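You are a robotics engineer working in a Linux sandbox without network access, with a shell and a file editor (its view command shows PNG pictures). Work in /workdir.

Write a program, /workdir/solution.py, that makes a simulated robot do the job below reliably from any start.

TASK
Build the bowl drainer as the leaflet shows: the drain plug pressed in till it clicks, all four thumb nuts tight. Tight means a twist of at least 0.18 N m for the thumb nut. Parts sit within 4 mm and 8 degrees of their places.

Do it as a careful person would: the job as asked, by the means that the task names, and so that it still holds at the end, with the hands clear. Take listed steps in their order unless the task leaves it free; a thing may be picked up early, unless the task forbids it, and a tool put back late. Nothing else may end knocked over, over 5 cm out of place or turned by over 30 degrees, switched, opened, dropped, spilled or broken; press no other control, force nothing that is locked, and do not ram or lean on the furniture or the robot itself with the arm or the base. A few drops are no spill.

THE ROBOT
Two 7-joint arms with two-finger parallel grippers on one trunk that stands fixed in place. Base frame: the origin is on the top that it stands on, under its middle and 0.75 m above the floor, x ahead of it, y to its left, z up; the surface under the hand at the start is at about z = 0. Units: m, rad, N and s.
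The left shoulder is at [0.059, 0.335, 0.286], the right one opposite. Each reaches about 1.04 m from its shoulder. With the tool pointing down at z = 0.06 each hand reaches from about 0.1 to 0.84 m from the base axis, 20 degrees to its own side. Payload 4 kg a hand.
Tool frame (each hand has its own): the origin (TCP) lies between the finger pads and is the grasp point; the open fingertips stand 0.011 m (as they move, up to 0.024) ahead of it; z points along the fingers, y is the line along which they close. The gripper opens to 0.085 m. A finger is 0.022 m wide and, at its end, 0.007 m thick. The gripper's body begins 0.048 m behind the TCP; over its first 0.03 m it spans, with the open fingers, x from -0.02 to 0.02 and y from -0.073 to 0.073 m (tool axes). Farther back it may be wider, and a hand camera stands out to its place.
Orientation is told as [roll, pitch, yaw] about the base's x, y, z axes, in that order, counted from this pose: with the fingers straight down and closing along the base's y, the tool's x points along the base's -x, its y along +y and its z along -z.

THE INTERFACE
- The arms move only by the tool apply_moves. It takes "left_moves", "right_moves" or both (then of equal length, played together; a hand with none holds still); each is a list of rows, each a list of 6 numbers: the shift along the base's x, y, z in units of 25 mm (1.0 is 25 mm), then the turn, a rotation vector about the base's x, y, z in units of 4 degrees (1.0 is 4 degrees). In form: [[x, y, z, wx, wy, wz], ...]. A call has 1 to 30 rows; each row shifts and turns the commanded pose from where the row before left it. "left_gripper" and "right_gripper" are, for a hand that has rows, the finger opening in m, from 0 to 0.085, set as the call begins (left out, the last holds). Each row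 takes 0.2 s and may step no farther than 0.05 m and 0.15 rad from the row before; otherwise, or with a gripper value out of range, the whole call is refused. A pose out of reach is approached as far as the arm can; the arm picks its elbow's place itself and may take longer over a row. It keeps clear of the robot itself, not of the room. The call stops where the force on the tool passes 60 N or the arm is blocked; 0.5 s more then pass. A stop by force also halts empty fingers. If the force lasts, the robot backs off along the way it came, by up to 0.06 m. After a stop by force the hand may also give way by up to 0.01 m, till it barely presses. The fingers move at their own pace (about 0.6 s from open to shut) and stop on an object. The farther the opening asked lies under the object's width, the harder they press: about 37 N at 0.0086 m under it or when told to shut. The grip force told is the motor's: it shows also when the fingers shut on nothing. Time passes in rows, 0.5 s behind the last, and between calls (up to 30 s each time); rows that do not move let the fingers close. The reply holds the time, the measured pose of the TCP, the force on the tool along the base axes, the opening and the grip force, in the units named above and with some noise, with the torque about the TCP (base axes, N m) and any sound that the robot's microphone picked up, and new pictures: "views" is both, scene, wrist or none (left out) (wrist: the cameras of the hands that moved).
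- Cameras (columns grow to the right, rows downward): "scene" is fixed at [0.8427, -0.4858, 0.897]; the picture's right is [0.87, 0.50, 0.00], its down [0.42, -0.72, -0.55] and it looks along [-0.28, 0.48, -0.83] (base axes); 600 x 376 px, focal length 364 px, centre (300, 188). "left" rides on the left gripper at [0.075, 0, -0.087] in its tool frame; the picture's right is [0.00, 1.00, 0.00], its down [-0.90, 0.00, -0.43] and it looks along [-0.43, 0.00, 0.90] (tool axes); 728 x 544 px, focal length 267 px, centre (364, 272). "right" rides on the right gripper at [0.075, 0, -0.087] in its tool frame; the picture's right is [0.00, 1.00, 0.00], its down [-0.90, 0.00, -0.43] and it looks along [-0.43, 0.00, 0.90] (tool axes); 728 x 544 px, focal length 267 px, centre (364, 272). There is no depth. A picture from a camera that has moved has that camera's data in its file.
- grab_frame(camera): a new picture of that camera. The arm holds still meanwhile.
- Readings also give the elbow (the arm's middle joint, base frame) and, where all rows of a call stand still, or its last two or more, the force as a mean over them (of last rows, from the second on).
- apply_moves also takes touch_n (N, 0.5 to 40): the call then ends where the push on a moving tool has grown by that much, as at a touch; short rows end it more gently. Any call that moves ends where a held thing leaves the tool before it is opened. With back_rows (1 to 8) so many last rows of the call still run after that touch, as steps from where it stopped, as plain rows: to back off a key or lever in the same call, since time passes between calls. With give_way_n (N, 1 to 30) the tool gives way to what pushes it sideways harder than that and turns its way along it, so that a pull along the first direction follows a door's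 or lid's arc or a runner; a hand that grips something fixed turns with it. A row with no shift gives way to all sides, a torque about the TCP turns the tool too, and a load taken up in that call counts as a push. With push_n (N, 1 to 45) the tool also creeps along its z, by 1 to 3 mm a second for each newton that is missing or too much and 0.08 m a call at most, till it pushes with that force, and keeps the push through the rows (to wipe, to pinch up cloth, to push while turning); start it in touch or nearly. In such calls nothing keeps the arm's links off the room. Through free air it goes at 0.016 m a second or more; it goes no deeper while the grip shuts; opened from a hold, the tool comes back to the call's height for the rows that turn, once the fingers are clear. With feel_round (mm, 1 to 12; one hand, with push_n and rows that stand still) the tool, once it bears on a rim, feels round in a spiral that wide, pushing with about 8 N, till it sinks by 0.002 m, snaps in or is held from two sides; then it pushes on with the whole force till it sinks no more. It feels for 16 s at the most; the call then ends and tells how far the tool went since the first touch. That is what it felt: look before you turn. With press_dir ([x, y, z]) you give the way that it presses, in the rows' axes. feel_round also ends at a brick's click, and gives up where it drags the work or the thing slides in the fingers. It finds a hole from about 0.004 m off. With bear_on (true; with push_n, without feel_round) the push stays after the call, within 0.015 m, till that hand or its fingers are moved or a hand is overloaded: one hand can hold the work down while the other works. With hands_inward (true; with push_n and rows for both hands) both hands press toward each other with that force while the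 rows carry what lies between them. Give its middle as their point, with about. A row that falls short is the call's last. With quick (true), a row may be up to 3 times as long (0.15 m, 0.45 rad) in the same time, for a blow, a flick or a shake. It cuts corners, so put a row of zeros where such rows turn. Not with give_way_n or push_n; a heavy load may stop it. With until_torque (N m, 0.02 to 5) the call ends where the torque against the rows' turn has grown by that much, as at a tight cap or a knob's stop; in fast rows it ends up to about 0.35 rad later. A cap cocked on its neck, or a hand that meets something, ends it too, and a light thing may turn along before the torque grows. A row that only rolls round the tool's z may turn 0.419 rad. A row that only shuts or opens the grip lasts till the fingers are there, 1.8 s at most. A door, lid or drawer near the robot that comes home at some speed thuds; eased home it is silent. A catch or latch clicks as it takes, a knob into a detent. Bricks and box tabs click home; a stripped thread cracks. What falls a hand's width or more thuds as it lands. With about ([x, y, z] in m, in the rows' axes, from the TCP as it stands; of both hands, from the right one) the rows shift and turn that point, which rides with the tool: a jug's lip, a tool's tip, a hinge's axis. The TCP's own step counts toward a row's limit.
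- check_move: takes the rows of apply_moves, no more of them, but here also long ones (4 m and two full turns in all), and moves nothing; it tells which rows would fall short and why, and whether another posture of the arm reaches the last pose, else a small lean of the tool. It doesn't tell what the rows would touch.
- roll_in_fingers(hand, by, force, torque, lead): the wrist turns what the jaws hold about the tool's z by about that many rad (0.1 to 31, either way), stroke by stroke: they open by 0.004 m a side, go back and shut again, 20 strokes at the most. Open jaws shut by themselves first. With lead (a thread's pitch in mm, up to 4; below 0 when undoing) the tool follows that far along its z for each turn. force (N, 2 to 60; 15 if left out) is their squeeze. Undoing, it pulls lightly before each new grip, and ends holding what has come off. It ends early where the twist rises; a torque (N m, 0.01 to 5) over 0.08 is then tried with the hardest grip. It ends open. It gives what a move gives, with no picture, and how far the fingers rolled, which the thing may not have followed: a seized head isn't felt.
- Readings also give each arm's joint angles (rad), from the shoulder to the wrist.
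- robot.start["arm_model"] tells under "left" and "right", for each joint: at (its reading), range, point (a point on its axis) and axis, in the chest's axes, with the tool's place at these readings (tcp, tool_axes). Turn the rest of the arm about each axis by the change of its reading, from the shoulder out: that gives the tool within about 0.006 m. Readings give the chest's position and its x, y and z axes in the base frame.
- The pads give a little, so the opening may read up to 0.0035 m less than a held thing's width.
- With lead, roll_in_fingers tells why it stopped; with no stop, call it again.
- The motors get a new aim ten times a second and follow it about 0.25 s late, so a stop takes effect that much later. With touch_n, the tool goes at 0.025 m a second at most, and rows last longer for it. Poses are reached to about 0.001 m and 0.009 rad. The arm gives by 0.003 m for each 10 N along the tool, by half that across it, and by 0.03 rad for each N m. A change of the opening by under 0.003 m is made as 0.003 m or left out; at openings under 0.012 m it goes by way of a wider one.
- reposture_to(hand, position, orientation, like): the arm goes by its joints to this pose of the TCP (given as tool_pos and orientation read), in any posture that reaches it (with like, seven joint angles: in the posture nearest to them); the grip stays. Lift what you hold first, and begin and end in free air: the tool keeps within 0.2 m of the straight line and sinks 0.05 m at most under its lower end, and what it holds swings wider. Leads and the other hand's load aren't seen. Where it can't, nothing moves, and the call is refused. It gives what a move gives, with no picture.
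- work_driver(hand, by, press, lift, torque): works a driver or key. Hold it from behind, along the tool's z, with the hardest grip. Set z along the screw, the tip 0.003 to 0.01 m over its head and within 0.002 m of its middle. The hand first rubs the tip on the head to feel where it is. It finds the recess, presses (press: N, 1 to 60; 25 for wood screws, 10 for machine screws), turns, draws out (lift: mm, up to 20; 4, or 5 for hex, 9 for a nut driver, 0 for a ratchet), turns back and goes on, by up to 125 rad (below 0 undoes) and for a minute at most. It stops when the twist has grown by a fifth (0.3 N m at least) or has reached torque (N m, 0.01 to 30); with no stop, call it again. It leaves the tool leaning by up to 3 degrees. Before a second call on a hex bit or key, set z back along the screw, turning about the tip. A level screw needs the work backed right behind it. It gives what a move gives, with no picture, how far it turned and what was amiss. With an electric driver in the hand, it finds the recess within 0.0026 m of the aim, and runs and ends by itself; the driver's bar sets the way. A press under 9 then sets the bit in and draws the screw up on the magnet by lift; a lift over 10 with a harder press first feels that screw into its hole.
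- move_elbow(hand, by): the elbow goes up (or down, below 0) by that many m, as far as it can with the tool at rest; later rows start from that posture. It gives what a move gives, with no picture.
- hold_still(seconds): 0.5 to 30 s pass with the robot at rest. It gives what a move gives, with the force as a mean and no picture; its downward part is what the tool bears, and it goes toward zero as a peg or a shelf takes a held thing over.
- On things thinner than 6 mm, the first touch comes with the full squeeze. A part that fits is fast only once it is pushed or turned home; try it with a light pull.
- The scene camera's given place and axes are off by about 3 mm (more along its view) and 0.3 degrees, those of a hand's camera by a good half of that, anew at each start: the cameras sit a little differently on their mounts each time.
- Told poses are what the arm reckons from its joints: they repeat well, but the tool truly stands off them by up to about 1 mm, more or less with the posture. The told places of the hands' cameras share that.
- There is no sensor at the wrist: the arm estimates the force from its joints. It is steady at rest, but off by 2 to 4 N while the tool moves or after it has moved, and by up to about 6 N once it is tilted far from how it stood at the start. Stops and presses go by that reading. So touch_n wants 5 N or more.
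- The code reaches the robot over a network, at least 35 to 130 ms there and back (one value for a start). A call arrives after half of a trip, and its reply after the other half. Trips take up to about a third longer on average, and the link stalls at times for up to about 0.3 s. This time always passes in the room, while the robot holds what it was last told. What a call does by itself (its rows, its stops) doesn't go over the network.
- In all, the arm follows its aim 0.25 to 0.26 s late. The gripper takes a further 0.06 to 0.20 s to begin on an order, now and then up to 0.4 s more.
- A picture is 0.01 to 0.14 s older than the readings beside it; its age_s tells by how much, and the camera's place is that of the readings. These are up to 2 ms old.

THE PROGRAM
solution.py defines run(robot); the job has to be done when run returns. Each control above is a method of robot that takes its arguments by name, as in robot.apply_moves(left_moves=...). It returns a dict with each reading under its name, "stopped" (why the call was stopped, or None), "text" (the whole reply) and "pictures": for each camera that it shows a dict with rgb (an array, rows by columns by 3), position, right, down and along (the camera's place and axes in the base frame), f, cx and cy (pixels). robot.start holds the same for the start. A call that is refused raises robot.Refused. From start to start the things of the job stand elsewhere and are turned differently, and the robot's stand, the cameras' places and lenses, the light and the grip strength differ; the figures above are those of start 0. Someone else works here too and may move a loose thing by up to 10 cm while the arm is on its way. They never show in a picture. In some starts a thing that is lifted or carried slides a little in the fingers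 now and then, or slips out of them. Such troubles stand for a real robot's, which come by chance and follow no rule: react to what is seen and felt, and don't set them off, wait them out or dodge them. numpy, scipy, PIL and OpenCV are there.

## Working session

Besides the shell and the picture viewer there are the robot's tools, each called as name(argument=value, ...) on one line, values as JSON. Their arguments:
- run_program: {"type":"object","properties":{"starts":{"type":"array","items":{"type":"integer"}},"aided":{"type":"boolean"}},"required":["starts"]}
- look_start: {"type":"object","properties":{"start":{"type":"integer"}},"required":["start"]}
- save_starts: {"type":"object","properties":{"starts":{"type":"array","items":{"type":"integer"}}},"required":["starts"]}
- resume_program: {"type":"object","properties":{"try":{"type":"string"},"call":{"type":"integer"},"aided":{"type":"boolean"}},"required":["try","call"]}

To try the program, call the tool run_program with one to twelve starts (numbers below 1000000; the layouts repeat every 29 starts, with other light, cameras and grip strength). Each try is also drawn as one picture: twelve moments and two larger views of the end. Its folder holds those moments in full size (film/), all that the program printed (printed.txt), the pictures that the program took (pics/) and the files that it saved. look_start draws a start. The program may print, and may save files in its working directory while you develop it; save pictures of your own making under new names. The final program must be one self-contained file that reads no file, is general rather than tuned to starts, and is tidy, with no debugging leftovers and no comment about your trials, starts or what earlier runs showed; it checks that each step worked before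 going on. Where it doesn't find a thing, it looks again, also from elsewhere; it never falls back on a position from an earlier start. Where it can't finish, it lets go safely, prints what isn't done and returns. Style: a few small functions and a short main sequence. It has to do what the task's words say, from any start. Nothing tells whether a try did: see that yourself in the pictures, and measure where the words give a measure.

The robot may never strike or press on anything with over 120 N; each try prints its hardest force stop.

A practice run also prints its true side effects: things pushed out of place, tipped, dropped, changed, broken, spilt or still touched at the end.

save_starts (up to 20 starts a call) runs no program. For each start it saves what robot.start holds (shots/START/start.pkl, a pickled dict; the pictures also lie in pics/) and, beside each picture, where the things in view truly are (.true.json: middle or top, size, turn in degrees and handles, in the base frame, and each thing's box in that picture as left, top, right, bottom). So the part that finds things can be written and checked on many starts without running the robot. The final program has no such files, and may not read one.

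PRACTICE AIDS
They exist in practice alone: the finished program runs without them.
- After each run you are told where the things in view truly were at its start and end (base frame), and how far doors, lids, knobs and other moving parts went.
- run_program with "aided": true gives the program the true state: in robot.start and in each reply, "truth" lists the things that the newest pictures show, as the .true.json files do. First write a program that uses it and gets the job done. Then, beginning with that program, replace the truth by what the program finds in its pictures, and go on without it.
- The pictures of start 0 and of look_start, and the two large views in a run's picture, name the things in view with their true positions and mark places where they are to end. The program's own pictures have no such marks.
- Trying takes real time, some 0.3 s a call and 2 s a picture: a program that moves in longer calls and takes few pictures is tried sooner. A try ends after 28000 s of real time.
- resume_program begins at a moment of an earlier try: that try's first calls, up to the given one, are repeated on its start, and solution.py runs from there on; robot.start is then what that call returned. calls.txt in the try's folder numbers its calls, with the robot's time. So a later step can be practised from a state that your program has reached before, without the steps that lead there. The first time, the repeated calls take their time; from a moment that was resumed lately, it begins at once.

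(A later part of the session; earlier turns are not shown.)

```bash
cd /workdir; cat src/g_arm.py src/f_kinds.py
```

```text
# ---------------------------------------------------------------- the arms

WRIST, MARKS = wrist(), finger_marks()
DOWN = np.diag([-1.0, 1.0, -1.0])
OPEN = 0.085
HIGH = 0.36  # m: a hand at this height is over everything on the table


class Trouble(Exception):
    """A step did not go as planned and has to be begun again."""


class Stuck(Exception):
    """The job cannot be finished."""


def plumb(position, tool):
    """The pose at a position with the fingers straight down, turned like the tool."""
    return pose(position, righted(tool, 1)[:3, :3])


def righted(tool, share):
    """The pose with that share of the fingers' lean taken out."""
    return turned(tool, unit(np.cross(tool[:3, 2], -UP)) * angle(tool[:3, 2], -UP) * share, tool[:3, 3])


def backed_off(tool):
    """The pose from which the fingers slide onto a part that they take aslant, one under the other."""
    return shifted(tool, -tool[:3, 2] * 0.05 * abs(tool[2, 1]))


def between(first, second, step, rolls=0):
    """Tool poses from the first (left out) to the second, with so many whole rolls on the way."""
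    swing = unit(np.cross(first[:3, 2], second[:3, 2])) * angle(first[:3, 2], second[:3, 2])
    roll = heading((rot(swing) @ first[:3, :3]).T @ second[:3, :3]) + 2 * np.pi * rolls
    turn = np.hypot(np.linalg.norm(swing), roll)
    count = int(np.ceil(max(apart(first, second) / step, turn / min(0.14, 8 * step), 0.1)))
    return [pose(first[:3, 3] + share * (second - first)[:3, 3], rot(swing * share) @ first[:3, :3] @ rot(UP * roll * share))
            for share in np.arange(1, count + 1) / count]


class Arm:
    """One arm with its gripper and camera.

    load is the part that it carries, source where that came from and grip the opening on it. In the tool's
    frame, gripped is the part's pose as it was taken, held as it was last seen, and level the bench's lie then.
    ledge holds points along the leaflet's top, over which the upper arm has to pass, and give is how far
    the last push has left the arm's aim under the tool.
    """

    def __init__(self, robot, side):
        self.robot, self.side, self.shunned, self.clicks, self.ledge, self.give = robot, side, [], 0, None, 0.0
        self.load = self.source = self.grip = self.gripped = self.held = self.level = None
        model, start = robot.start["arm_model"][side], robot.start
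        points, axes, tool_axes = (np.array(model[key]) for key in ("point", "axis", "tool_axes"))
        self.shoulder = points[1] + start["chest position"]
        self.upper, self.fore = (np.linalg.norm(points[k + 2] - points[k]) for k in (1, 3))
        self.hand = np.linalg.norm(points[5] - model["tcp"])
        hinge = tool_axes @ np.cross(points[5] - points[3], tool_axes[2])
        self.swivel, self.spin = np.sign(axes[0][2]), -np.sign(axes[6] @ tool_axes[2])
        self.roll_zero = model["at"][6] - self.spin * np.arctan2(hinge[1], hinge[0])
        self.parking = pose(self.shoulder * [1, 1, 0] + [0.35, 0.28 * np.sign(self.shoulder[1]), HIGH], DOWN)
        self.mount = self.calibrate(start["pictures"][side])
        self.note(start)

    @staticmethod
    def calibrate(picture):
        """The camera's true place on the hand, from where the open fingers stand in its picture."""
        marks, quality = fit(MARKS, np.eye(4), [View(picture, CAMERA)], spread(2.5, 0.15), about=CAMERA[:3, 3])
        return inverse(marks) @ CAMERA if quality > 0.6 else CAMERA

    def note(self, reply):
        """Takes this arm's readings, and its picture if there is one, from a reply; gives the reason for a stop."""
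        self.gap, self.joints, self.elbow = (reply[f"{self.side}_{name}"] for name in ("finger_gap", "joint angles", "elbow"))
        turn = Rotation.from_euler("xyz", reply[self.side + "_orientation"]).as_matrix() @ DOWN
        picture, stopped = reply.get("pictures", {}).get(self.side), reply.get("stopped") or ""
        self.tool = pose(reply[self.side + "_tool_pos"], told_place(picture)[:3, :3] @ CAMERA[:3, :3].T if picture else turn)
        self.view = picture and View(picture, self.tool @ self.mount, self.tool, self.gap)
        self.clicks += any(sound in reply.get("text", "") for sound in ("click", "snap"))
        if self.load and ("left the tool" in stopped or self.gap < max(self.grip - 6 * MM, self.grip / 3)):
            thing, self.load = self.load, None
            thing.lose(self.tool[:3, 3])
            raise Trouble(f"the {thing.kind.name} slipped out of the fingers")
        return stopped

    def load_up(self, thing, hold):
        """Takes note of a part that the fingers have just closed on; they have centred it and set it square."""
        miss = inverse(self.tool) @ thing.place @ hold.tool
        self.gripped = self.held = pose(miss[:3, 3] * [1, 0, 1], rot(Y * rotvec(miss))) @ inverse(hold.tool)
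        self.load, self.source, self.grip = thing, thing.place, self.gap
        thing.place, thing.views, thing.refuted = None, [], []
        self.level = inverse(self.tool) @ plumb(UP, self.tool)

    def bodies(self, tool):
        """The shapes that ride along with the tool."""
        if self.load:
            return [(gripper(round(self.gap / MM)), tool), (WRIST, tool), (self.load.shape, tool @ self.held)]
        return [(gripper(85), shifted(tool, tool[:3, 2] * 0.013)), (WRIST, tool)]

    def reach(self, tool):
        """From the shoulder to the wrist."""
        return tool[:3, 3] - self.hand * tool[:3, 2] - self.shoulder

    def links(self, tool):
        """With the elbow up: the upper arm and the forearm, as vectors."""
        reach = self.reach(tool)
        distance = np.sqrt(reach @ reach)
        way = reach / distance
        along = min(1.0, max(-1.0, (self.upper ** 2 - self.fore ** 2 + distance ** 2) / (2 * distance * self.upper)))
        upper = self.upper * (way * along + (UP - way * way[2]) * np.sqrt((1 - along ** 2) / (1.0001 - way[2] ** 2)))
        return upper, reach - upper

    def posture(self, tool):
        """With the elbow up: the wrist's distance from the shoulder, its bend, and the last joint's angle."""
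        upper, fore = self.links(tool)
        x, y, z = fore @ tool[:3, :3]
        roll = self.roll_zero + self.spin * np.arctan2(-x, y)
        return np.linalg.norm(upper + fore), np.arctan2(np.hypot(x, y), z), (roll + np.pi) % (2 * np.pi) - np.pi

    def leeway(self, tool):
        """How far the upper arm's axis stays from the leaflet."""
        if self.ledge is None:
            return np.inf
        way, points = self.links(tool)[0] / self.upper, self.ledge - self.shoulder
        return np.linalg.norm(points - np.clip(points @ way, 0.05, self.upper)[:, None] * way, axis=1).min()

    def wrist_strain(self, tool):
        """How near the wrist comes to standing straight or bending upward, where the joints would swing round."""
        upper, fore = self.links(tool)
        across, ahead = unit(np.cross(upper, fore)), tool[:3, 2]
        slew = np.arctan2(abs(ahead @ across), ahead @ np.cross(across, fore) / self.fore)
        return max(0, slew - 1.2) / 0.15 + max(0, 0.55 - angle(ahead, fore)) / 0.1

    def strain(self, tool):
        """How awkward a pose is for this arm; infinite where it is out of reach."""
        distance, bend, roll = self.posture(tool)
        if not (0.26 < distance < 0.715 and bend < 1.92 and abs(roll) < 2.9 and tool[2, 2] < -0.4):
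            return np.inf
        leeway, wrist, from_other_arm = self.leeway(tool), self.wrist_strain(tool), self.reach(tool) + 2 * self.shoulder * Y
        if leeway < 0.073 or wrist > 4.2 or np.hypot(*from_other_arm[:2]) < 0.21 or apart(self.within_reach(tool), tool) > MM:
            return np.inf
        return (max(0, distance - 0.66) / 0.03 + max(0, 0.33 - distance) / 0.04 + max(0, 0.095 - leeway) / 0.006
                + max(0, bend - 1.7) / 0.1 + wrist + max(0, abs(roll) - 2.6) / 0.2 + abs(roll) / 20
                + sum(4 for other in self.shunned if np.hypot(*(tool - other)[:2, 3]) < 0.02 and twist(tool, other) < 0.15))

    def within_reach(self, tool):
        """The pose, moved in from beyond arm's length, or out from where the upper arm would lean back."""
        reach = self.reach(tool)
        radius = np.hypot(*reach[:2])
        inner = 0.04 + np.sqrt(max(self.fore ** 2 - (self.upper - reach[2]) ** 2, 0))
        outer = np.sqrt(max(0.718 ** 2 - reach[2] ** 2, 0.01))
        return shifted(tool, (np.clip(radius, inner, outer) / radius - 1) * reach * [1, 1, 0])

    def sweep(self, goal, posts):
        """The poses from here to a goal by way of some points, turning as the wrist and the last joint allow."""
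        corners = np.array([self.tool[:3, 3], *posts, goal[:3, 3]])
        lengths = np.r_[0, np.cumsum(np.linalg.norm(np.diff(corners, axis=0), axis=1) + 1e-6)]

        def poses(upright, rolls=0):
            turns = [self.tool] + between(self.tool, pose(corners[0] + X * lengths[-1], goal[:3, :3]), 0.04, rolls)
            return [pose([np.interp(share * lengths[-1], lengths, line) for line in corners.T],
                         righted(turn, upright * min(1, 3 * share, 3 - 3 * share))[:3, :3])
                    for share, turn in zip(np.linspace(0, 1, len(turns)), turns)]
        upright = min((0, 1), key=lambda upright: max(map(self.wrist_strain, poses(upright))) + 0.3 * upright)
        rolls = np.unwrap([self.joints[6]] + [self.posture(tool)[2] for tool in poses(upright)])
        return poses(upright, self.spin * np.round(rolls[-1] / (2 * np.pi)))

    def follow(self, path, gap=None, look=False, rest=0, **feeling):
        """Moves through the poses and then stands for some rows; tells whether what it was to feel for ended that."""
        rows = [np.r_[(b - a)[:3, 3] / 0.025, np.degrees(rotvec(b[:3, :3] @ a[:3, :3].T)) / 4].tolist()
                for a, b in zip([self.tool] + path, path)] + [[0.0] * 6] * (rest + look)
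        options = {} if gap is None else {self.side + "_gripper": float(np.clip(gap, 0, OPEN))}
        for first in range(0, len(rows), 30):
            if look and first + 30 >= len(rows):
                options["views"] = "wrist"
            stopped = self.note(self.robot.apply_moves(**{self.side + "_moves": rows[first:first + 30]}, **options, **feeling))
            if stopped and (not feeling or "blocked" in stopped):
                self.shunned += [self.tool] + path[-1:]
                raise Trouble(f"the {self.side} arm was stopped: {stopped}")
            if stopped:
                return True
        return False

    def go(self, *goals, step=0.015, **options):
        """Moves in straight lines through the goals."""
        return self.follow([tool for a, b in zip((self.tool,) + goals, goals) for tool in between(a, b, step)], **options)

    def press(self, force, rows, **options):
        """Pushes straight down with a force."""
        self.give = force * 0.6 * MM
        return self.follow([], rest=rows, push_n=force, press_dir=[0, 0, -1], **options)

    def rise(self, *goals, **options):
        """Moves through the goals, making up for the give of the last push."""
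        give, self.give = self.give, 0.0
        self.go(*(shifted(goal, UP * give) for goal in goals), **options)

    def wound_up(self):
        """Whether the upper arm leans back or the wrist has turned over."""
        return self.joints[1] < -0.15 or abs(self.joints[4]) > 2.4 or self.joints[5] < 0.1

    def repose(self, goal):
        """Goes to a pose by the joints, with the elbow up, if there is a way."""
        x, y, _ = self.reach(goal)
        like = [float(self.swivel * np.arctan2(y, x)), 0.5, 0.0, 1.3, 0.0, 1.3, float(self.posture(goal)[2])]
        turn = Rotation.from_matrix(goal[:3, :3] @ DOWN).as_euler("xyz").tolist()
        with contextlib.suppress(self.robot.Refused):
            self.note(self.robot.reposture_to(hand=self.side, position=goal[:3, 3].tolist(), orientation=turn, like=like))

    def lift_elbow(self):
        """Brings the elbow back up where it has sagged to one side."""
        sag = self.shoulder + self.links(self.tool)[0] - self.elbow
        if np.linalg.norm(sag) > 0.06:
            with contextlib.suppress(self.robot.Refused):
                self.note(self.robot.move_elbow(hand=self.side, by=float(max(sag[2], 0) + 0.01)))

    def at(self, goal, distance=5 * MM, turn=0.05):
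        return apart(self.tool, goal) < distance and twist(self.tool, goal) < turn


# ---------------------------------------------------------------- the kinds of parts

X, Y = np.eye(3)[:2]
MAT = 6 * MM
Hold = collections.namedtuple("Hold", "tool width opening cost")


def holds(centre, closing, width, opening, leans, depths, cost=0.0):
    """Tool poses on an upright part (mm): leaning about the closing line, the tips so far past a point."""
    for lean, depth, side in itertools.product(sorted({*leans, *(-np.array(leans))}), depths, (1, -1)):
        ahead = rot(closing * np.radians(lean)) @ unit(closing * closing[2] - UP)
        origin = np.array(centre) * MM + ahead * (depth * MM - finger_tip(width * MM))
        tool = pose(origin, np.column_stack([np.cross(side * closing, ahead), side * closing, ahead]))
        foot_hidden = max(0.0, 0.3 - angle((tool @ CAMERA)[:3, 3], UP)) * 10
        yield Hold(tool, width * MM, opening * MM, cost + foot_hidden + abs(abs(lean) - leans[0]) / 20 + (depths[0] - depth) / 4)


class Kind:
    """A kind of part: its shape, how often that repeats round its axis, how it can lie and how it can be held.

    entry is how deep it goes into its seat, halfway how it is laid down where one move cannot set it upright.
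    """

    def __init__(self, name, shape, repeats, leans, entry=0, fitting=(), righting=(), halfway=90, roll=0.0):
        self.name, self.shape, self.repeats, self.entry = name, shape, repeats, entry * MM
        self.twins = [flat(yaw=2 * np.pi * k / repeats) for k in range(repeats)]
        self.holds = self.distinct(itertools.chain(*fitting))
        self.all_holds = self.holds + self.distinct(itertools.chain(*righting))
        *self.rests, self.halfway = (self.lying(lean, roll) for lean in (*leans, halfway))

    def lying(self, lean, roll):
        """The pose on the mat, over the origin, in which the part's axis leans by so many degrees."""
        turn = pose(rotation=rot(Y * np.radians(lean)) @ rot(UP * roll))
        x, y, _ = carry(turn, self.shape.middle)
        return shifted(turn, (-x, -y, MAT - carry(turn, self.shape.corners)[:, 2].min()))

    def distinct(self, ways):
        kept = []
        for hold in ways:
            if all(hold.opening != other.opening or np.abs(self.twins @ hold.tool - other.tool).max((1, 2)).min() > 1e-6 for other in kept):
                kept.append(hold)
        return kept

    def levelled(self, place):
        """The nearest pose in which the part lies on level ground."""
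        rest = min(self.rests, key=lambda rest: abs(rest[2, 2] - place[2, 2]))
        now = max((place[:3, :3] @ (rest @ twin)[2, :3] for twin in self.twins), key=lambda up: up[2])
        return turned(place, unit(np.cross(now, UP)) * angle(now, UP), carry(place, self.shape.middle))

    def lookalikes(self, place):
        """Other ways of lying on the same spot that look much like this one."""
        if self in (LEG, HOLDER):
            return [place @ pose(UP * self.shape.solids[0][1][:, 2].max(), np.diag([1.0, -1.0, -1.0]))]
        x, y, _ = carry(place, self.shape.middle)
        if self is RAIL:
            return [flat(x, y, 0, np.arctan2(-place[0, 1], place[1, 1])) @ rest for rest in self.rests]
        ways = [(0, 0), (0, np.pi / 8), (-1, 0)] + [(-2, yaw) for yaw in np.arange(8) * np.pi / 4]
        return [flat(x, y, 0, yaw) @ self.rests[k] for k, yaw in ways] if self in (PLUG, NUT) else []

    def oddness(self, place):
        """How much better a fit has to be where the part is tipped, or lies on its side or on its head."""
        tipped = (0.15 if self is PLUG and place[2, 2] > 0.5 else 0.03) * (twist(place, self.levelled(place)) > 0.04)
        on_head = {HOLDER: 0.13, NUT: 0.03}.get(self, 0.08)
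        return tipped + (0.0 if self is LEG or place[2, 2] > 0.5 else 0.02 if place[2, 2] > -0.5 else on_head)


FLATS, PLATE, FACES = rot(UP * np.pi / 8) @ Y, unit(Y - X), rot(Y * 1.57) @ X
TRAY = Kind("drip tray", tray(), 1, [0])
HOOP = Kind("wire hoop", hoop(), 2, [0, 94], 9,
            [holds((0, 0, 7.5), X, 13.9, 30, (0, 10, 20), (5, 3, 1)), holds((0, 0, 7.5), X, 13.9, 22, (0, 10), (5, 3), 1)],
            [holds((0, 0, 8), Y, 71.8, 85, (45, 30, 60), (1, -2, -4)), holds((0, 0, 7.3), FACES, 14.6, 28, (0, 25), (3, 0))], 94)
PLUG = Kind("drain plug", plug(), 8, [0, 93.6, 180], 8,
            [holds((0, 0, 15), Y, 28.6, 42, (0, 15, 30, 45, 60), (4, 2, -1))],
            [holds((0, 0, 15), Y, 28.6, 42, (90,), (4, 2)), holds((0, 0, 6.5), Y, 28.6, 42, (135,), (7.5, 5)),
             holds((0, 0, 10.4), FACES, 20.8, 34, (0, 22.5), (4,), 1)], 93.6)
HOLDER = Kind("spoon holder", holder(), 4, [0, 90, 180], 12,
              [holds((0, 0, 58), Y, 51.6, 70, (0, 10, 20), (10,))],
              [holds((0, 0, 58), Y, 51.6, 70, (45, 30, 60), (10,)), holds((0, 0, 35), Y, 51.6, 70, (45, 90, 135), (10,))])
DIVIDER = Kind("cross divider", divider(), 4, [0, 90], 67,
               [holds((12, 12, 75), PLATE, 3, 16, (0, 15), (5, 3))],
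               [holds((13.5, 13.5, 55), PLATE, 3, 16, (45, 30, 60), (7, 4))])
LEG = Kind("rack leg", leg(), 4, [90], 24,
           [holds((0, 0, height), Y, 13, opening, (45, 35, 55), (-1, -3), cost)
            for height, opening, cost in ((85, 30, 0), (100, 30, 0.5), (85, 20, 1.5), (105, 20, 2))],
           [holds((0, 0, height), Y, 13, 22, (90, 65, 115), (3, 0)) for height in (20, 60, 100)]
           + [holds((0, 0, 75), rot(UP * cant) @ Y, 15, 25, (90, 65, 115), (0, -2), 2) for cant in (-0.25, 0.25)])
SHELF = Kind("wire shelf", shelf(), 2, [0], 34,
             [holds((x, y, 7), X, 47, 62, (0, 10, 20), (5, 3.5, 2), (x + abs(y)) / 15) for x in (0, 22) for y in (0, -20, 20)])
RAIL = Kind("side rail", rail(), 2, [0, 90], 23,
            [holds((0, y, 6.5), X, 14.5, opening, (0, 15, 30), (4, 2, 0, -2), cost)
             for y, opening, cost in ((0, 30, 0), (25, 30, 1.7), (0, 22, 1.5), (25, 22, 3))],
            [holds((0, y, 6.5), rot(Y * cant) @ X, 16.5, 25, (0, 20), (3, 1, -1, -2), 1 + 5 * cant) for y in (0, -30, 30) for cant in (0.2, 0.36)]
            + [holds((0, y, 6.45), FACES, 12.9, 24, (0, 20), (-2.5,), abs(y) / 20) for y in (0, -30, 30)], 38)
RAIL.halfway = shifted(RAIL.halfway, UP * 5 * MM)  # let go on its edge with one finger on the mat, it tips onto its face
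NUT = Kind("thumb nut", nut(), 8, [0, 40, 90, 180], 9,
           [holds(np.cross(line, UP) * aside + UP * 10, line, 25.2, opening, (0,), (4.5, 3, 1.5), cost)
            for line, aside, opening, cost in ((FLATS, 0, 40, 0), (FLATS, 5, 33, 2), (Y, 5, 33, 2.5))],
           [holds((0, 0, 10), FLATS, 25.2, opening, (25, 45, 65, 90), (4, 1.5, -1), cost) for opening, cost in ((40, 0), (33, 1.5))]
           + [holds((0, 0, 4.5), FLATS, 25.2, 36, (135,), (4, 2.5)), holds((0, 0, 8), FACES, 16, 28, (0,), (4,), 1)], 90, np.pi / 8)
KIT = {TRAY: 1, SHELF: 1, HOLDER: 1, HOOP: 3, LEG: 4, RAIL: 2, NUT: 4, DIVIDER: 1, PLUG: 1}


def seats(spots, height):
    return [flat(x * MM, y * MM, height * MM) for x, y in spots]


LEAFLET_STEPS = [(HOOP, seats(RIBS, 6)), (PLUG, seats([DRAIN], 10)), (HOLDER, seats([POCKET], 6)),
                 (DIVIDER, seats([POCKET], 9)), (LEG, seats(SOCKETS, 6)), (SHELF, seats([(-35, 0)], 127.2)),
                 (RAIL, seats([(70, 0), (-140, 0)], 138.4)), (NUT, seats(SOCKETS, 151.3))]
```

```bash
cd /workdir; ls runs/011_start1163 runs/011_start1163/film; grep -E "find rack leg" runs/011_start1163/printed.txt | head -3 | cut -c1-400; grep -n -A22 "===== rack leg real 913" runs/011_start1163/printed.txt | cut -c1-260
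```

```text
runs/011_start1163:
calls.txt
film
film.png
pics
printed.txt
solution.py

runs/011_start1163/film:
00_0s.png
01_41s.png
02_92s.png
03_137s.png
04_172s.png
05_250s.png
06_311s.png
07_461s.png
08_574s.png
09_975s.png
10_1200s.png
11_1403s.png
   find rack leg [(0.55, [578, -22, 13], 90), (0.79, [757, -132, 12], 90), (0.8, [722, -166, 12], 90), (0.49, [580, 65, 13], 90), (0.56, [579, -22, 13], 90), (0.76, [888, -291, 11], 90), (0.53, [594, -39, 13], 90), (0.8, [723, -166, 12], 90), (0.54, [585, -29, 13], 90), (0.5, [580, 65, 13], 90), (0.72, [856, -330, 11], 90)]
   find rack leg [(0.86, [887, -290, 12], 90), (0.86, [888, -290, 12], 90), (0.48, [927, -330, 13], 90), (0.5, [867, -270, 13], 90), (0.34, [971, -305, 13], 90), (0.46, [954, -287, 11], 90), (0.37, [984, -315, 7], 90)]
   find rack leg [(0.87, [887, -291, 12], 90), (0.87, [887, -291, 12], 90), (0.41, [970, -304, 10], 90), (0.36, [970, -305, 13], 90), (0.46, [930, -264, 11], 89), (0.4, [970, -304, 10], 90)]
301:===== rack leg real 913 call 154
302-#155 t427.7 [12.9+11.2s] apply {'right_moves': 2, 'right_gripper': 0.085}   @ p[802, -290, 161] q[0.05, 0.96, -0.02, 0.84, 0.04, 1.04, -0.08] sw2 lee136
303-#156 t428.9 [0.0+3.3s] apply {'right_moves': 3, 'views': 'wrist'}   @ p[803, -290, 160] q[0.05, 0.97, -0.02, 0.82, 0.04, 1.06, -0.07] sw3 lee135
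304-   find rack leg [(0.85, [888, -290, 12], 90), (0.85, [888, -290, 12], 90), (0.36, [971, -305, 13], 90), (0.5, [918, -252, 13], 90), (0.42, [994, -325, 7], 90), (0.4, [971, -304, 11], 90)]
305-   plan rack leg 8.97 right 
306-#157 t437.4 [6.3+8.5s] apply {'right_moves': 8, 'right_gripper': 0.085}   @ p[854, -256, 90] q[0.55, 1.24, 0.63, 0.81, 0.17, 0.83, -1.3] sw-32 lee88
307-#158 t439.4 [0.0+2.7s] move_ {'hand': 'right', 'by': 0.0251}   @ p[854, -256, 89] q[0.4, 1.2, 0.16, 0.8, 0.72, 0.92, -1.53] sw-7 lee88
308-#159 t440.8 [0.0+2.9s] apply {'right_moves': 4, 'views': 'wrist'}   @ p[854, -257, 48] q[0.4, 1.26, 0.19, 0.8, 0.72, 0.87, -1.58] sw-8 lee78
309-   relocate rack leg q0.85 d[-2.4  1.1  0.3] r[ 0.   0.  -0.3] 
310-#160 t442.2 [0.1+1.3s] apply {'right_moves': 1, 'right_gripper': 0.02}   @ p[852, -255, 49] q[0.41, 1.26, 0.19, 0.8, 0.72, 0.88, -1.58] sw-8 lee77
311-#161 t443.8 [0.0+1.6s] apply {'right_moves': 5, 'touch_n': 9}   @ p[852, -255, 32] q[0.41, 1.28, 0.2, 0.81, 0.72, 0.85, -1.6] sw-9 lee74
312-#162 t444.8 [0.0+2.3s] apply {'right_moves': 1, 'right_gripper': 0.004}   @ p[852, -256, 32] q[0.41, 1.28, 0.2, 0.81, 0.72, 0.85, -1.6] sw-8 lee74
313-#163 t451.6 [0.2+12.6s] apply {'right_moves': 30}   @ p[626, -344, 156] q[-0.35, 0.78, -0.73, 1.42, 0.72, 1.1, 1.0] sw30 lee164
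314-#164 t454.5 [0.0+5.5s] apply {'right_moves': 12}   @ p[580, -298, 179] q[0.06, 0.63, -0.59, 1.92, 1.39, 1.11, 0.84] sw21 lee167
315-#165 t455.9 [0.0+2.2s] move_ {'hand': 'right', 'by': 0.0266}   @ p[580, -298, 179] q[0.22, 0.57, -0.35, 1.92, 1.31, 0.97, 0.88] sw12 lee167
316-#166 t457.1 [0.0+4.7s] apply {'right_moves': 3, 'views': 'wrist'}   @ p[580, -299, 178] q[0.22, 0.58, -0.35, 1.93, 1.32, 0.97, 0.88] sw12 lee166
317-   load q0.71 d[ 0.6 -0.6  0.8] r[ 0.2 -0.1 -0.2] 
318-   load q0.72 d[ 0.6 -0.6  3.3] r[ 0.3 -0.1 -0.2] 
319-   tray drip tray q0.80 d[ 0.1  0.3 -0.1] r[ 0.  -0.  -0.1] 
320-#167 t458.2 [0.1+2.1s] apply {'right_moves': 2}   @ p[580, -298, 165] q[0.24, 0.6, -0.33, 1.94, 1.35, 0.96, 0.82] sw12 lee164
321-#168 t461.2 [0.0+7.4s] apply {'right_moves': 11, 'touch_n': 7} stopped in row 11 (right hand): the force on the tool changed by as much as was asked  @ p[580, -298, 139] q[0.25, 0.65, -0.31, 1.96, 1.42, 0.94, 0.74] sw12 lee160
322-   lowered d[0. 0. 2.] r[0.1 0.1 0.1] F [-2.7 -0.8  2.4] M [ 320. -250.  320.] gap 12.7 j7 0.74
323-#169 t462.8 [0.0+5.6s] apply {'right_moves': 5, 'push_n': 15}   @ p[581, -298, 138] q[0.26, 0.66, -0.31, 1.96, 1.42, 0.94, 0.73] sw12 lee159
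```

```bash
cd /workdir; cat mock.py; cat runall.sh sum.sh; cat z_dev.py; cat ed.py
```

```text
from lib import *
import lib,copy,time
exec(compile(open('/workdir/z_dev.py').read(),'/workdir/z_dev.py','exec'),lib.__dict__)
if os.environ.get('X'): exec(compile(open(os.environ['X']).read(),os.environ['X'],'exec'),lib.__dict__)
KINDS={k.name:k for k in KIT}
def S(): return Shape()
def look_solids(kind):
    sol=[(p,c,col) for p,c,col in kind.shape.solids]
    x=S()
    def hole(d,z0,z1,a=0,b=0): x.solid(ring(d,z0-.05,a,b)+ring(d,z1+.05,a,b),HOLE)
    if kind is TRAY:
        for s in SOCKETS: x.solid(block(13.2,13.2,29,30.05,*s),HOLE)
        hole(20,17,18,*DRAIN)
    if kind is SHELF:
        for a in(105,-105):
            for b in(64,-64): hole(7,0,11.3,a,b)
    if kind is RAIL:
        for b in(64,-64): hole(7.4,0,12.9,0,b)
    if kind is NUT:
        hole(6.4,0,16);sol=sol[1:]
        for k in range(8): x.solid([tuple(carry(flat(yaw=k*np.pi/4),(a,b,z))) for a,b in((0,0),(10.55,-4.37),(12.6,-.85),(12.6,.85),(10.55,4.37)) for z in(3.8,16)],TEAL)
    if kind is HOLDER:
        sol=[];x.solid(block(51,51,0,3),TEAL)
        for s in(-1,1): x.solid(block(51.6,2.9,0,69.5,0,s*24.35),TEAL).solid(block(2.9,51.6,0,69.5,s*24.35),TEAL)
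    return sol+x.solids
SHEET=[(a,b,8) for a,b,_ in S().solid(block(420,300,-3,0,0,155),0).solids]+[S().solid(block(w,h,0,.2,a,b),0).solids[0][:2]+(7,) for a,b,w,h in DRAWINGS]
LOOK={k:look_solids(k) for k in KIT}
COL={LIGHT:(190,190,188),TEAL:(20,125,125),DARK:(38,38,42),HOLE:(25,25,28),STEEL:(150,150,160),9:(58,58,66),7:(130,135,140),8:(195,205,225)}
def render(frame,pic,bodies,rng):
    H,W=pic['rgb'].shape[:2];f=pic['f'];c=np.array([pic['cx'],pic['cy']])-.5
    zb=np.full((H,W),9,'f4');im=np.full((H,W,3),110,'f4');back=inverse(frame);sun=unit(np.array([.3,.5,.8]))
    for solids,T in bodies:
        M=back@T
        for planes,corners,col in solids:
            P=carry(M,corners)
            if P[:,2].max()<.01: continue
            if P[:,2].min()<.01: u0,v0,u1,v1=0,0,W,H
            else:
                q=P[:,:2]/P[:,2:]*f+c;u0,v0=np.maximum(np.floor(q.min(0)).astype(int),0);u1,v1=np.minimum(np.ceil(q.max(0)).astype(int)+1,(W,H))
            if u1<=u0 or v1<=v0: continue
            n=(planes[:,:3]@M[:3,:3].T).astype('f4');d=(planes[:,3]-n@M[:3,3]).astype('f4')
            x=((np.arange(u0,u1)-c[0])/f).astype('f4')[None];y=((np.arange(v0,v1)-c[1])/f).astype('f4')[:,None]
            near=np.zeros((v1-v0,u1-u0),'f4');far=near+9;idx=np.zeros(near.shape,'u1')
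            for k in range(len(n)):
                r=n[k,0]*x+(n[k,1]*y+n[k,2]);t=-d[k]/np.where(r==0,1e-9,r)
                m=(r<0)&(t>near);near[m]=t[m];idx[m]=k;far=np.where(r>0,np.minimum(far,t),far)
            hit=(near<far)&(near>0.005)&(near<zb[v0:v1,u0:u1]);zb[v0:v1,u0:u1][hit]=near[hit]
            nw=planes[:,:3]@T[:3,:3].T;sh=.62+.25*nw@sun+.15*nw[:,2]
            im[v0:v1,u0:u1][hit]=(sh[:,None]*np.array(COL[col]))[idx[hit]]
    return np.clip(cv2.GaussianBlur(im,(0,0),.7)+rng.normal(size=(H,W,1))*1.5,0,255).astype('u1')
def true_bench(st,rng):
    B=Bench();tr=truth(st);t=[t for t in tr if t['name']=='drip tray'][0]
    B.mat=flat(*t['centre'][:2],0,np.radians(t['yaw']))@flat(0,-.06)
    B.leaflet=pickle.load(open('/workdir/leaflets.pkl','rb'))[st%29]
    for t in tr:
        k=KINDS[t['name']];th=B.missing(k)[0];yaw=np.radians(t['yaw'])
        rest=k.rests[0] if t['tilt']<25 else min(k.rests,key=lambda r:abs(np.degrees(np.arccos(r[2,2]))-t['tilt']))
        if k is LEG: yaw+=np.pi
        if k is PLUG: yaw+=np.pi/2*(1 if st%2 else -1)
        if k is NUT and 25<t['tilt']<60:
            x,y,_=carry(inverse(B.mat),t['centre']);yaw=heading(B.mat)+(np.pi/2*np.sign(y) if abs(abs(y)-.16)<abs(abs(x)-.44) else np.pi*(x<0))
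            rest=pose(rotation=rot(Y*np.radians(t['tilt'])));rest=shifted(rest,-carry(rest,k.shape.middle))@flat(yaw=rng.uniform(0,1))
        T=B.grounded(k.shape,flat(*t['centre'][:2],0,yaw)@rest)
        th.place=B.settled(k.shape,T) if 3<t['tilt']<25 else T
    for k in KIT:
        for th in B.missing(k):
            while 1:
                T=B.mat@flat(rng.uniform(.1,.42),rng.uniform(-.14,.1),0,rng.uniform(0,6))@k.rests[0]
                if B.clearance([(k.shape,T)])>.012: th.place=T;break
    return B
class Refused(Exception): pass
class Mock:
    mock=1;Refused=Refused
    def __init__(s,st,trouble=''):
        s.rng=np.random.default_rng(st);s.B=true_bench(st,s.rng);s.S=start(st);s.t=0;s.hits=[];s.trouble=trouble;s.done=set()
        class R: start=s.S
        s.A={d:Arm(R,d) for d in('left','right')}
        for a in s.A.values(): a.gap=a.ask=OPEN;a.q=a.joints[6];a.mount=CAMERA;a.ledge=carry(s.B.leaflet,LEAFLET_TOP);a.fine=a.posture(a.tool)[2]
        s.start=s.reply(['left','right','scene']);s.start['arm_model']=s.S['arm_model']
    def place(s,th):
        for a in s.A.values():
            if a.load is th: return a.tool@a.held
        return th.place
    def reply(s,cams=(),stopped=None,text=''):
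        r=dict(stopped=stopped,text=text,time_s=s.t,pictures={});r['chest position']=s.S['chest position']
        for d,a in s.A.items():
            r[d+'_tool_pos']=a.tool[:3,3].round(4).tolist();r[d+'_orientation']=Rotation.from_matrix(a.tool[:3,:3]@DOWN).as_euler('xyz').round(3).tolist()
            r[d+'_force']=[0,0,0];r[d+'_finger_gap']=a.gap;r[d+'_joint angles']=[0]*5+[1,a.q];r[d+'_elbow']=a.shoulder+a.links(a.tool)[0]
        for d in cams:
            p=dict(s.S['pictures'][d]);F=told_place(p) if d=='scene' else s.A[d].tool@CAMERA
            bodies=[(LOOK[t.kind],s.place(t)) for t in s.B.things]+[([(a,b,9) for a,b,_ in MAT_SHAPE.solids],s.B.mat),
                ([(a,b,8) for a,b,_ in S().solid(block(1600,1000,-30,0,0,295),0).solids],s.B.mat),(SHEET,s.B.leaflet@pose(rotation=rot(X*np.pi/3)))]
            bodies+=[(gripper(round(a.gap/MM)).solids,a.tool) for a in s.A.values()]
            p.update(rgb=render(F,p,bodies,s.rng),position=F[:3,3],right=F[:3,0],down=F[:3,1],along=F[:3,2]);r['pictures'][d]=p
            if os.environ.get('PICS'): cv2.imwrite('v/m%03d.png'%getattr(s,'np',0),p['rgb'][:,:,::-1]);s.np=getattr(s,'np',0)+1
        r['truth']=[dict(name=t.kind.name,centre=carry(s.place(t),t.shape.middle),tilt=round(np.degrees(angle(s.place(t)[:3,2],UP)))) for t in s.B.things]
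        return r
    def column(s,th,T):
        for kind,seats in LEAFLET_STEPS:
            for seat in seats if kind is th.kind else []:
                for tw in kind.twins:
                    G=s.B.tray.place@seat@tw;d=(T-G)[:3,3]
                    if np.hypot(*d[:2])<1.6*MM and (twist(T,G)<.06 or kind in(NUT,PLUG) and T[2,2]>.995): return G,seat@tw
        return None,None
    def blocked(s,a,tool):
        hand=[(gripper(round(a.gap/MM)),tool),(WRIST,tool)]
        if s.B.headroom(hand)<-.5*MM and min(carry(tool,hand[0][0].corners)[:,2]-s.B.floor(carry(tool,hand[0][0].corners)))<-.5*MM: return 'hand-ground'
        if a.leeway(tool)<.07: return 'upper arm'
        if min(distance(sh,T,LEAFLET,s.B.leaflet) for sh,T in hand)<-.008: return 'leaflet'
        for th in s.B.things:
            if th.place is not None:
                for sh,T in hand:
                    if np.linalg.norm(carry(T,sh.middle)-th.middle)<sh.radius+th.shape.radius and distance(sh,T,th.shape,th.place)<-1.5*MM: return 'hand-'+th.kind.name
        if a.load:
            T=tool@a.held;G,_=s.column(a.load,T)
            if G is not None: return 'seat' if T[2,3]<G[2,3]+(5*MM if a.load.kind is NUT else 0) else None
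            if s.B.grounded(a.load.shape,T)[2,3]>T[2,3]+.5*MM: return 'load-ground'
            if s.B.clearance([(a.load.shape,T)])<-.5*MM: return 'load-thing'
    def grip(s,a,ask):
        a.ask=ask
        if a.load:
            if ask>a.gap:
                th=a.load;T=a.tool@a.held;a.load=None;G,seat=s.column(th,T);a.gap=ask
                if G is not None and T[2,3]-G[2,3]<th.kind.entry: th.place,th.seat=G,seat
                else:
                    th.place=s.B.settled(th.shape,T,s.B.bodies(th))
                    if T[2,3]-th.place[2,3]>4*MM: s.hits.append('dropped %s %.0f'%(th.kind.name,(T[2,3]-th.place[2,3])/MM))
            return
        if ask<a.gap:
            for th in s.B.things[1:]:
                if th.place is None: continue
                P=carry(inverse(a.tool)@th.place,np.vstack([th.shape.points,th.shape.corners]));tip=finger_tip(ask+9*MM)
                P=P[(np.abs(P[:,0])<.011)&(P[:,2]<tip)&(P[:,2]>tip-.037)&(np.abs(P[:,1])<a.gap/2+.002)]
                if len(P) and np.ptp(P[:,1])>ask:
                    a.load=th;a.held=shifted(inverse(a.tool)@th.place,-Y*(P[:,1].max()+P[:,1].min())/2);a.gap=np.ptp(P[:,1])-.2*MM;th.place=th.seat=None;return
        a.gap=ask
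    def disturb(s,a,speed):
        if 'move' in s.trouble and not a.load and speed>.01:
            for th in s.B.things:
                if th.kind not in s.done and th.seat is None and th.place is not None and np.linalg.norm(th.middle-a.tool[:3,3])<.12 and s.rng.random()<.3:
                    for _ in range(20):
                        T=shifted(th.place,rot(UP*s.rng.uniform(0,7))@X*s.rng.uniform(.03,.1))
                        if th.kind is not TRAY: T=s.B.settled(th.shape,T)
                        if s.B.clearance([(th.shape,T)],[th])>.004 and s.B.on_table(T[:3,3]):
                            print('** moved',th.kind.name,(T-th.place)[:3,3]/MM);s.B.move_tray(T) if th.kind is TRAY else setattr(th,'place',T);s.done.add(th.kind);break
        if a.load and speed>.012 and a.load not in s.done and s.rng.random()<.03:
            th=a.load
            if 'drop' in s.trouble and s.rng.random()<.5:
                s.done.add(th)
                for k in range(100):
                    T=s.B.grounded(th.shape,flat(*(a.tool[:2,3]+s.rng.normal(size=2)*(.02+.002*k)),0,s.rng.uniform(0,7))@th.kind.rests[s.rng.integers(len(th.kind.rests))])
                    T=s.B.settled(th.shape,T)
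                    if s.B.clearance([(th.shape,T)])>.002 and s.B.on_table(T[:3,3]): break
                print('** dropped',th.kind.name,T[:3,3]/MM,T[2,2]);th.place=T;a.load=None;a.gap=a.ask;return 'the held thing left the tool'
            if 'slide' in s.trouble:
                s.done.add(th);a.held=shifted(turned(a.held,Y*s.rng.normal()*.08,np.array([0,0,.018])),a.tool[2,:3]*[1,0,1]*-.003);print('** slid',th.kind.name)
    def apply_moves(s,left_moves=None,right_moves=None,left_gripper=None,right_gripper=None,views=None,touch_n=None,push_n=None,press_dir=None,feel_round=None,**k):
        d='left' if left_moves else 'right';a=s.A[d];rows=np.array(left_moves or right_moves);g=left_gripper if d=='left' else right_gripper
        if not 1<=len(rows)<=30 or np.linalg.norm(rows[:,:3],axis=1).max()*.025>.05 or (np.linalg.norm(rows[:,3:],axis=1)*np.radians(4)>np.where((np.abs(rows[:,:3]).max(1)<1e-6)&(np.linalg.norm(np.cross(rows[:,3:],a.tool[:3,2]),axis=1)<1.5),.419,.15)).any(): raise Refused('row too long')
        if g is not None: s.grip(a,g);s.t+=.5
        stopped=None;text='';s.t+=.6
        if not push_n and np.abs(rows).max()>0 and getattr(a,'pushed',0) and rows[:,2].sum()>0:
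            rows=rows.copy();left=a.pushed*.6*MM/.025;a.pushed=0
            for row in rows: t=min(left,max(row[2],0));row[2]-=t;left-=t
        if push_n:
            a.pushed=push_n
            rows=np.tile([0,0,-.04,0,0,0],(60,1));s.t-=10;touch_n=1
        for row in rows:
            goal=pose(a.tool[:3,3]+row[:3]*.025,rot(np.radians(row[3:]*4))@a.tool[:3,:3]);step=apart(goal,a.tool)
            s.t+=max(.2,step/.025 if touch_n else 0)
            dist,bend,roll=a.posture(goal);q=a.fine+(roll-a.fine+np.pi)%(2*np.pi)-np.pi
            if a.wrist_strain(goal)>4.5: s.hits.append('wrist %.0f'%a.wrist_strain(goal))
            if apart(a.within_reach(goal),goal)>.02: s.hits.append('inner')
            if dist>.732 or bend>2.03 or abs(q)>3.5: text='row fell short %.2f %.2f %.2f'%(dist,bend,q);s.hits.append(text);break
            for tool in between(a.tool,goal,MM if touch_n and goal[2,3]<a.tool[2,3] and s.blocked(a,goal) else .02) if step>1e-5 or twist(goal,a.tool)>1e-4 else []:
                why=s.blocked(a,tool)
                if why and not(tool[2,3]>a.tool[2,3]+.5*apart(tool,a.tool) and s.blocked(a,a.tool)):
                    if not(why=='seat' and a.load.kind is NUT) and not (why=='hand-drain plug' and a.gap<.001) and (why not in('seat','load-ground') or not touch_n): s.hits.append(why+('(touch)' if touch_n else ''));print('** HIT',why)
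                    if touch_n: stopped='touch';break
                a.tool=tool
            a.fine=q;a.q=float(np.clip(q,-3.05,3.05))
            stopped=stopped or s.disturb(a,step)
            if stopped: break
        if push_n: stopped=None;text='heard: snap' if push_n>30 and (not a.load or s.rng.random()<.5) else ''
        return s.reply([d] if views else [],stopped,text)
    def reposture_to(s,hand,position,orientation,like):
        a=s.A[hand];a.tool=pose(position,Rotation.from_euler('xyz',orientation).as_matrix()@DOWN);a.q=a.fine=a.posture(a.tool)[2];s.t+=4;return s.reply()
    def roll_in_fingers(s,hand,by,**k):
        a=s.A[hand];s.t+=150;a.tool=shifted(a.tool,-UP*5*MM);a.gap=.038
        return s.reply(stopped='the twist at the wrist rose to the torque asked for')
    def hold_still(s,seconds): s.t+=seconds;return s.reply()
if __name__=='__main__':
    for st in map(int,sys.argv[1:]):
        m=Mock(st,os.environ.get('T',''));t=time.time();lib.run(m)
        print('RESULT',st,'sim %.0f real %.0f'%(m.t,time.time()-t),'unseated',[t.kind.name for t in m.B.things[1:] if t.seat is None],'hits',collections.Counter(m.hits),flush=True)
# usage: runall.sh tag starts...
tag=$1; shift
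printf '%s\n' "$@" | xargs -P ${J:-2} -I{} sh -c "python3 mock.py {} > v/${tag}{}.txt 2>&1"
grep -hE "plan|Once more|Stopped|HIT|RESULT|END|short|Error|Trace|found.*None|\*\*" "$@" | cut -c1-250


# ---------------------------------------------------------------- development hooks
import time, pickle, os, traceback
LIMIT = 6600
REC = {"f": None, "t0": time.time(), "robot": None, "worker": None, "truth": {}}
np.set_printoptions(precision=1, suppress=True, linewidth=200)
def true_err(kind, place):
    c = [t for t in REC["truth"] if t["name"] == kind.name]
    if not c or place is None: return ""
    m = carry(place, kind.shape.middle); t = min(c, key=lambda t: np.linalg.norm(m - t["centre"]))
    return "err %s tilt %.0f/%s" % ((m - t["centre"]) / MM, np.degrees(angle(place[:3, 2], UP)), t["tilt"])
def delta(a, b, frame=np.eye(4)):
    return "d%s r%s" % ((a - b)[:3, 3] @ frame[:3, :3] / MM, np.degrees(rotvec(a[:3, :3] @ b[:3, :3].T) @ frame[:3, :3]))
def log(tag, *a):
    w = REC["worker"]
    if tag in ("relocate", "tray", "inspect"):
        thing, place, q = a
        print("  ", tag, thing.kind.name, "q%.2f" % q, delta(place, thing.place), true_err(thing.kind, place))
    elif tag == "load":
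        arm, fits = a
        for place, q in fits:
            print("   load q%.2f" % q, delta(place, arm.tool @ arm.gripped, arm.tool), true_err(arm.load.kind, place))
    elif tag in ("lowered", "felt", "pressed", "stroke", "short"):
        arm, home = a
        print("  ", tag, delta(arm.tool, home), "F", np.array(REC["r"][arm.side + "_force"]), "M", (np.array(REC["r"].get(arm.side + "_moment", [0] * 3)) * 1000).round(), "gap %.1f j7 %.2f" % (arm.gap / MM, arm.joints[6]))
    else:
        print("  ", tag, *a)
def joints_text(k, r):
    side = k.get("hand") or ("left" if "left_moves" in k else "right")
    w = REC["worker"]
    if getattr(w, "arms", None) is None or "chest axes" not in r: return ""
    arm = w.arms[side == "right"]; tool = pose(r[side + "_tool_pos"], Rotation.from_euler("xyz", r[side + "_orientation"]).as_matrix() @ DOWN)
    up, fore = arm.links(tool); way = unit(up + fore); e = np.array(r[side + "_elbow"]) - arm.shoulder; e -= way * (e @ way); u = up - way * (up @ way)
    return "@ p%s q%s sw%.0f lee%.0f" % (np.round(tool[:3, 3] / MM).astype(int).tolist(), np.round(r[side + "_joint angles"], 2).tolist(), np.degrees(np.arctan2(np.cross(u, e) @ way, u @ e)), min(arm.leeway(tool), 9) / MM)
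class Spy:
    def __init__(s, robot):
        s.r = robot; s.start = robot.start; s.Refused = robot.Refused; s.n = 0; s.last = time.time(); s.sim = 0; s.real = 0; s.pics = 0
        REC["truth"] = robot.start.get("truth", [])
    def __getattr__(s, name):
        def call(**k):
            t = time.time(); think = t - s.last
            if t - REC["t0"] > LIMIT: raise SystemError
            try: r = getattr(s.r, name)(**k)
            except s.Refused as e:
                print("REFUSED", name, {a: b for a, b in k.items() if "moves" not in a}, e); s.last = time.time()
                rows = k.get("left_moves") or k.get("right_moves")
                if not rows or "push_n" in k or np.abs(np.array(rows)[:, 3:]).max() < 2.2: raise
                print("rows", np.round(rows[:4], 4).tolist())
                r = s.r.apply_moves(quick=True, **k)
            REC["r"] = r; s.n += 1; s.last = time.time(); s.real += s.last - t; s.pics += len(r.get("pictures", {}))
            if r.get("pictures") and "truth" in r: REC["truth"] = r["truth"]
            known = ("time_s", "left_", "right_", "chest")
            extra = " | ".join(l for l in r["text"].split("\n") if l.strip() and not l.startswith(known) and ".png" not in l and "joints allow" not in l and not l.startswith("stopped in row"))
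            print("#%d t%.1f [%.1f+%.1fs] %s" % (s.n, r.get("time_s", 0), think, s.last - t, name[:5]),
                  {a: (len(b) if "moves" in a else round(b, 4) if isinstance(b, float) else b) for a, b in k.items() if a not in ("like", "orientation", "position", "press_dir")}, (r.get("stopped") or "").split("; the commanded")[0], extra[:600], joints_text(k, r))
            return r
        return call
_init = Worker.__init__
def _new_init(self, robot):
    REC["worker"] = self; _init(self, robot)
Worker.__init__ = _new_init
_survey = Worker.survey
def _new_survey(self):
    _survey(self)
    print("   leaflet", (inverse(self.bench.mat) @ self.bench.leaflet)[:2, 3] / MM, np.degrees(heading(inverse(self.bench.mat) @ self.bench.leaflet)).round(1))
    print("   mat", self.bench.mat[:3, 3] / MM, np.degrees(heading(self.bench.mat)).round(1))
    for t in self.bench.things:
        print("   found", t.kind.name, None if t.place is None else t.middle / MM, "" if t.place is None else true_err(t.kind, t.place))
    return True
Worker.survey = _new_survey
_fit_next = Worker.fit_next
def _new_fit_next(self, kind, seats):
    print("=====", kind.name, "real %.0f" % (time.time() - REC["t0"]), "call", self.robot.n)
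    try: return _fit_next(self, kind, seats)
    except (Trouble, Stuck, self.robot.Refused): raise
    except SystemError: raise
    except Exception:
        print(traceback.format_exc())
        if type(self.robot.r).__name__ == "Mock": raise
        raise Trouble("DEV: error")
Worker.fit_next = _new_fit_next
_run = run
def run(robot):
    REC["t0"] = time.time(); spy = Spy(robot)
    try: _run(spy)
    except SystemError: print('DEV: out of time')
    finally: print("END real %.0f in calls %.0f calls %d pics %d" % (time.time() - REC["t0"], spy.real, spy.n, spy.pics))
def sub(path, old, new, count=1):
    s = open(path).read()
    assert s.count(old) >= 1, (path, old)
    open(path, 'w').write(s.replace(old, new, count))
def cut(path, a, b, new):
    s = open(path).read(); i = s.index(a); j = s.index(b, i) if b else len(s)
    open(path, 'w').write(s[:i] + new + s[j:])
W='src/j_work.py'; H='src/h_world.py'; K='src/f_kinds.py'; A='src/g_arm.py'; P='src/i_plan.py'; Z='z_dev.py'; M='mock.py'; V='src/d_view.py'; F='src/e_find.py'; C='src/c_parts.py'
```

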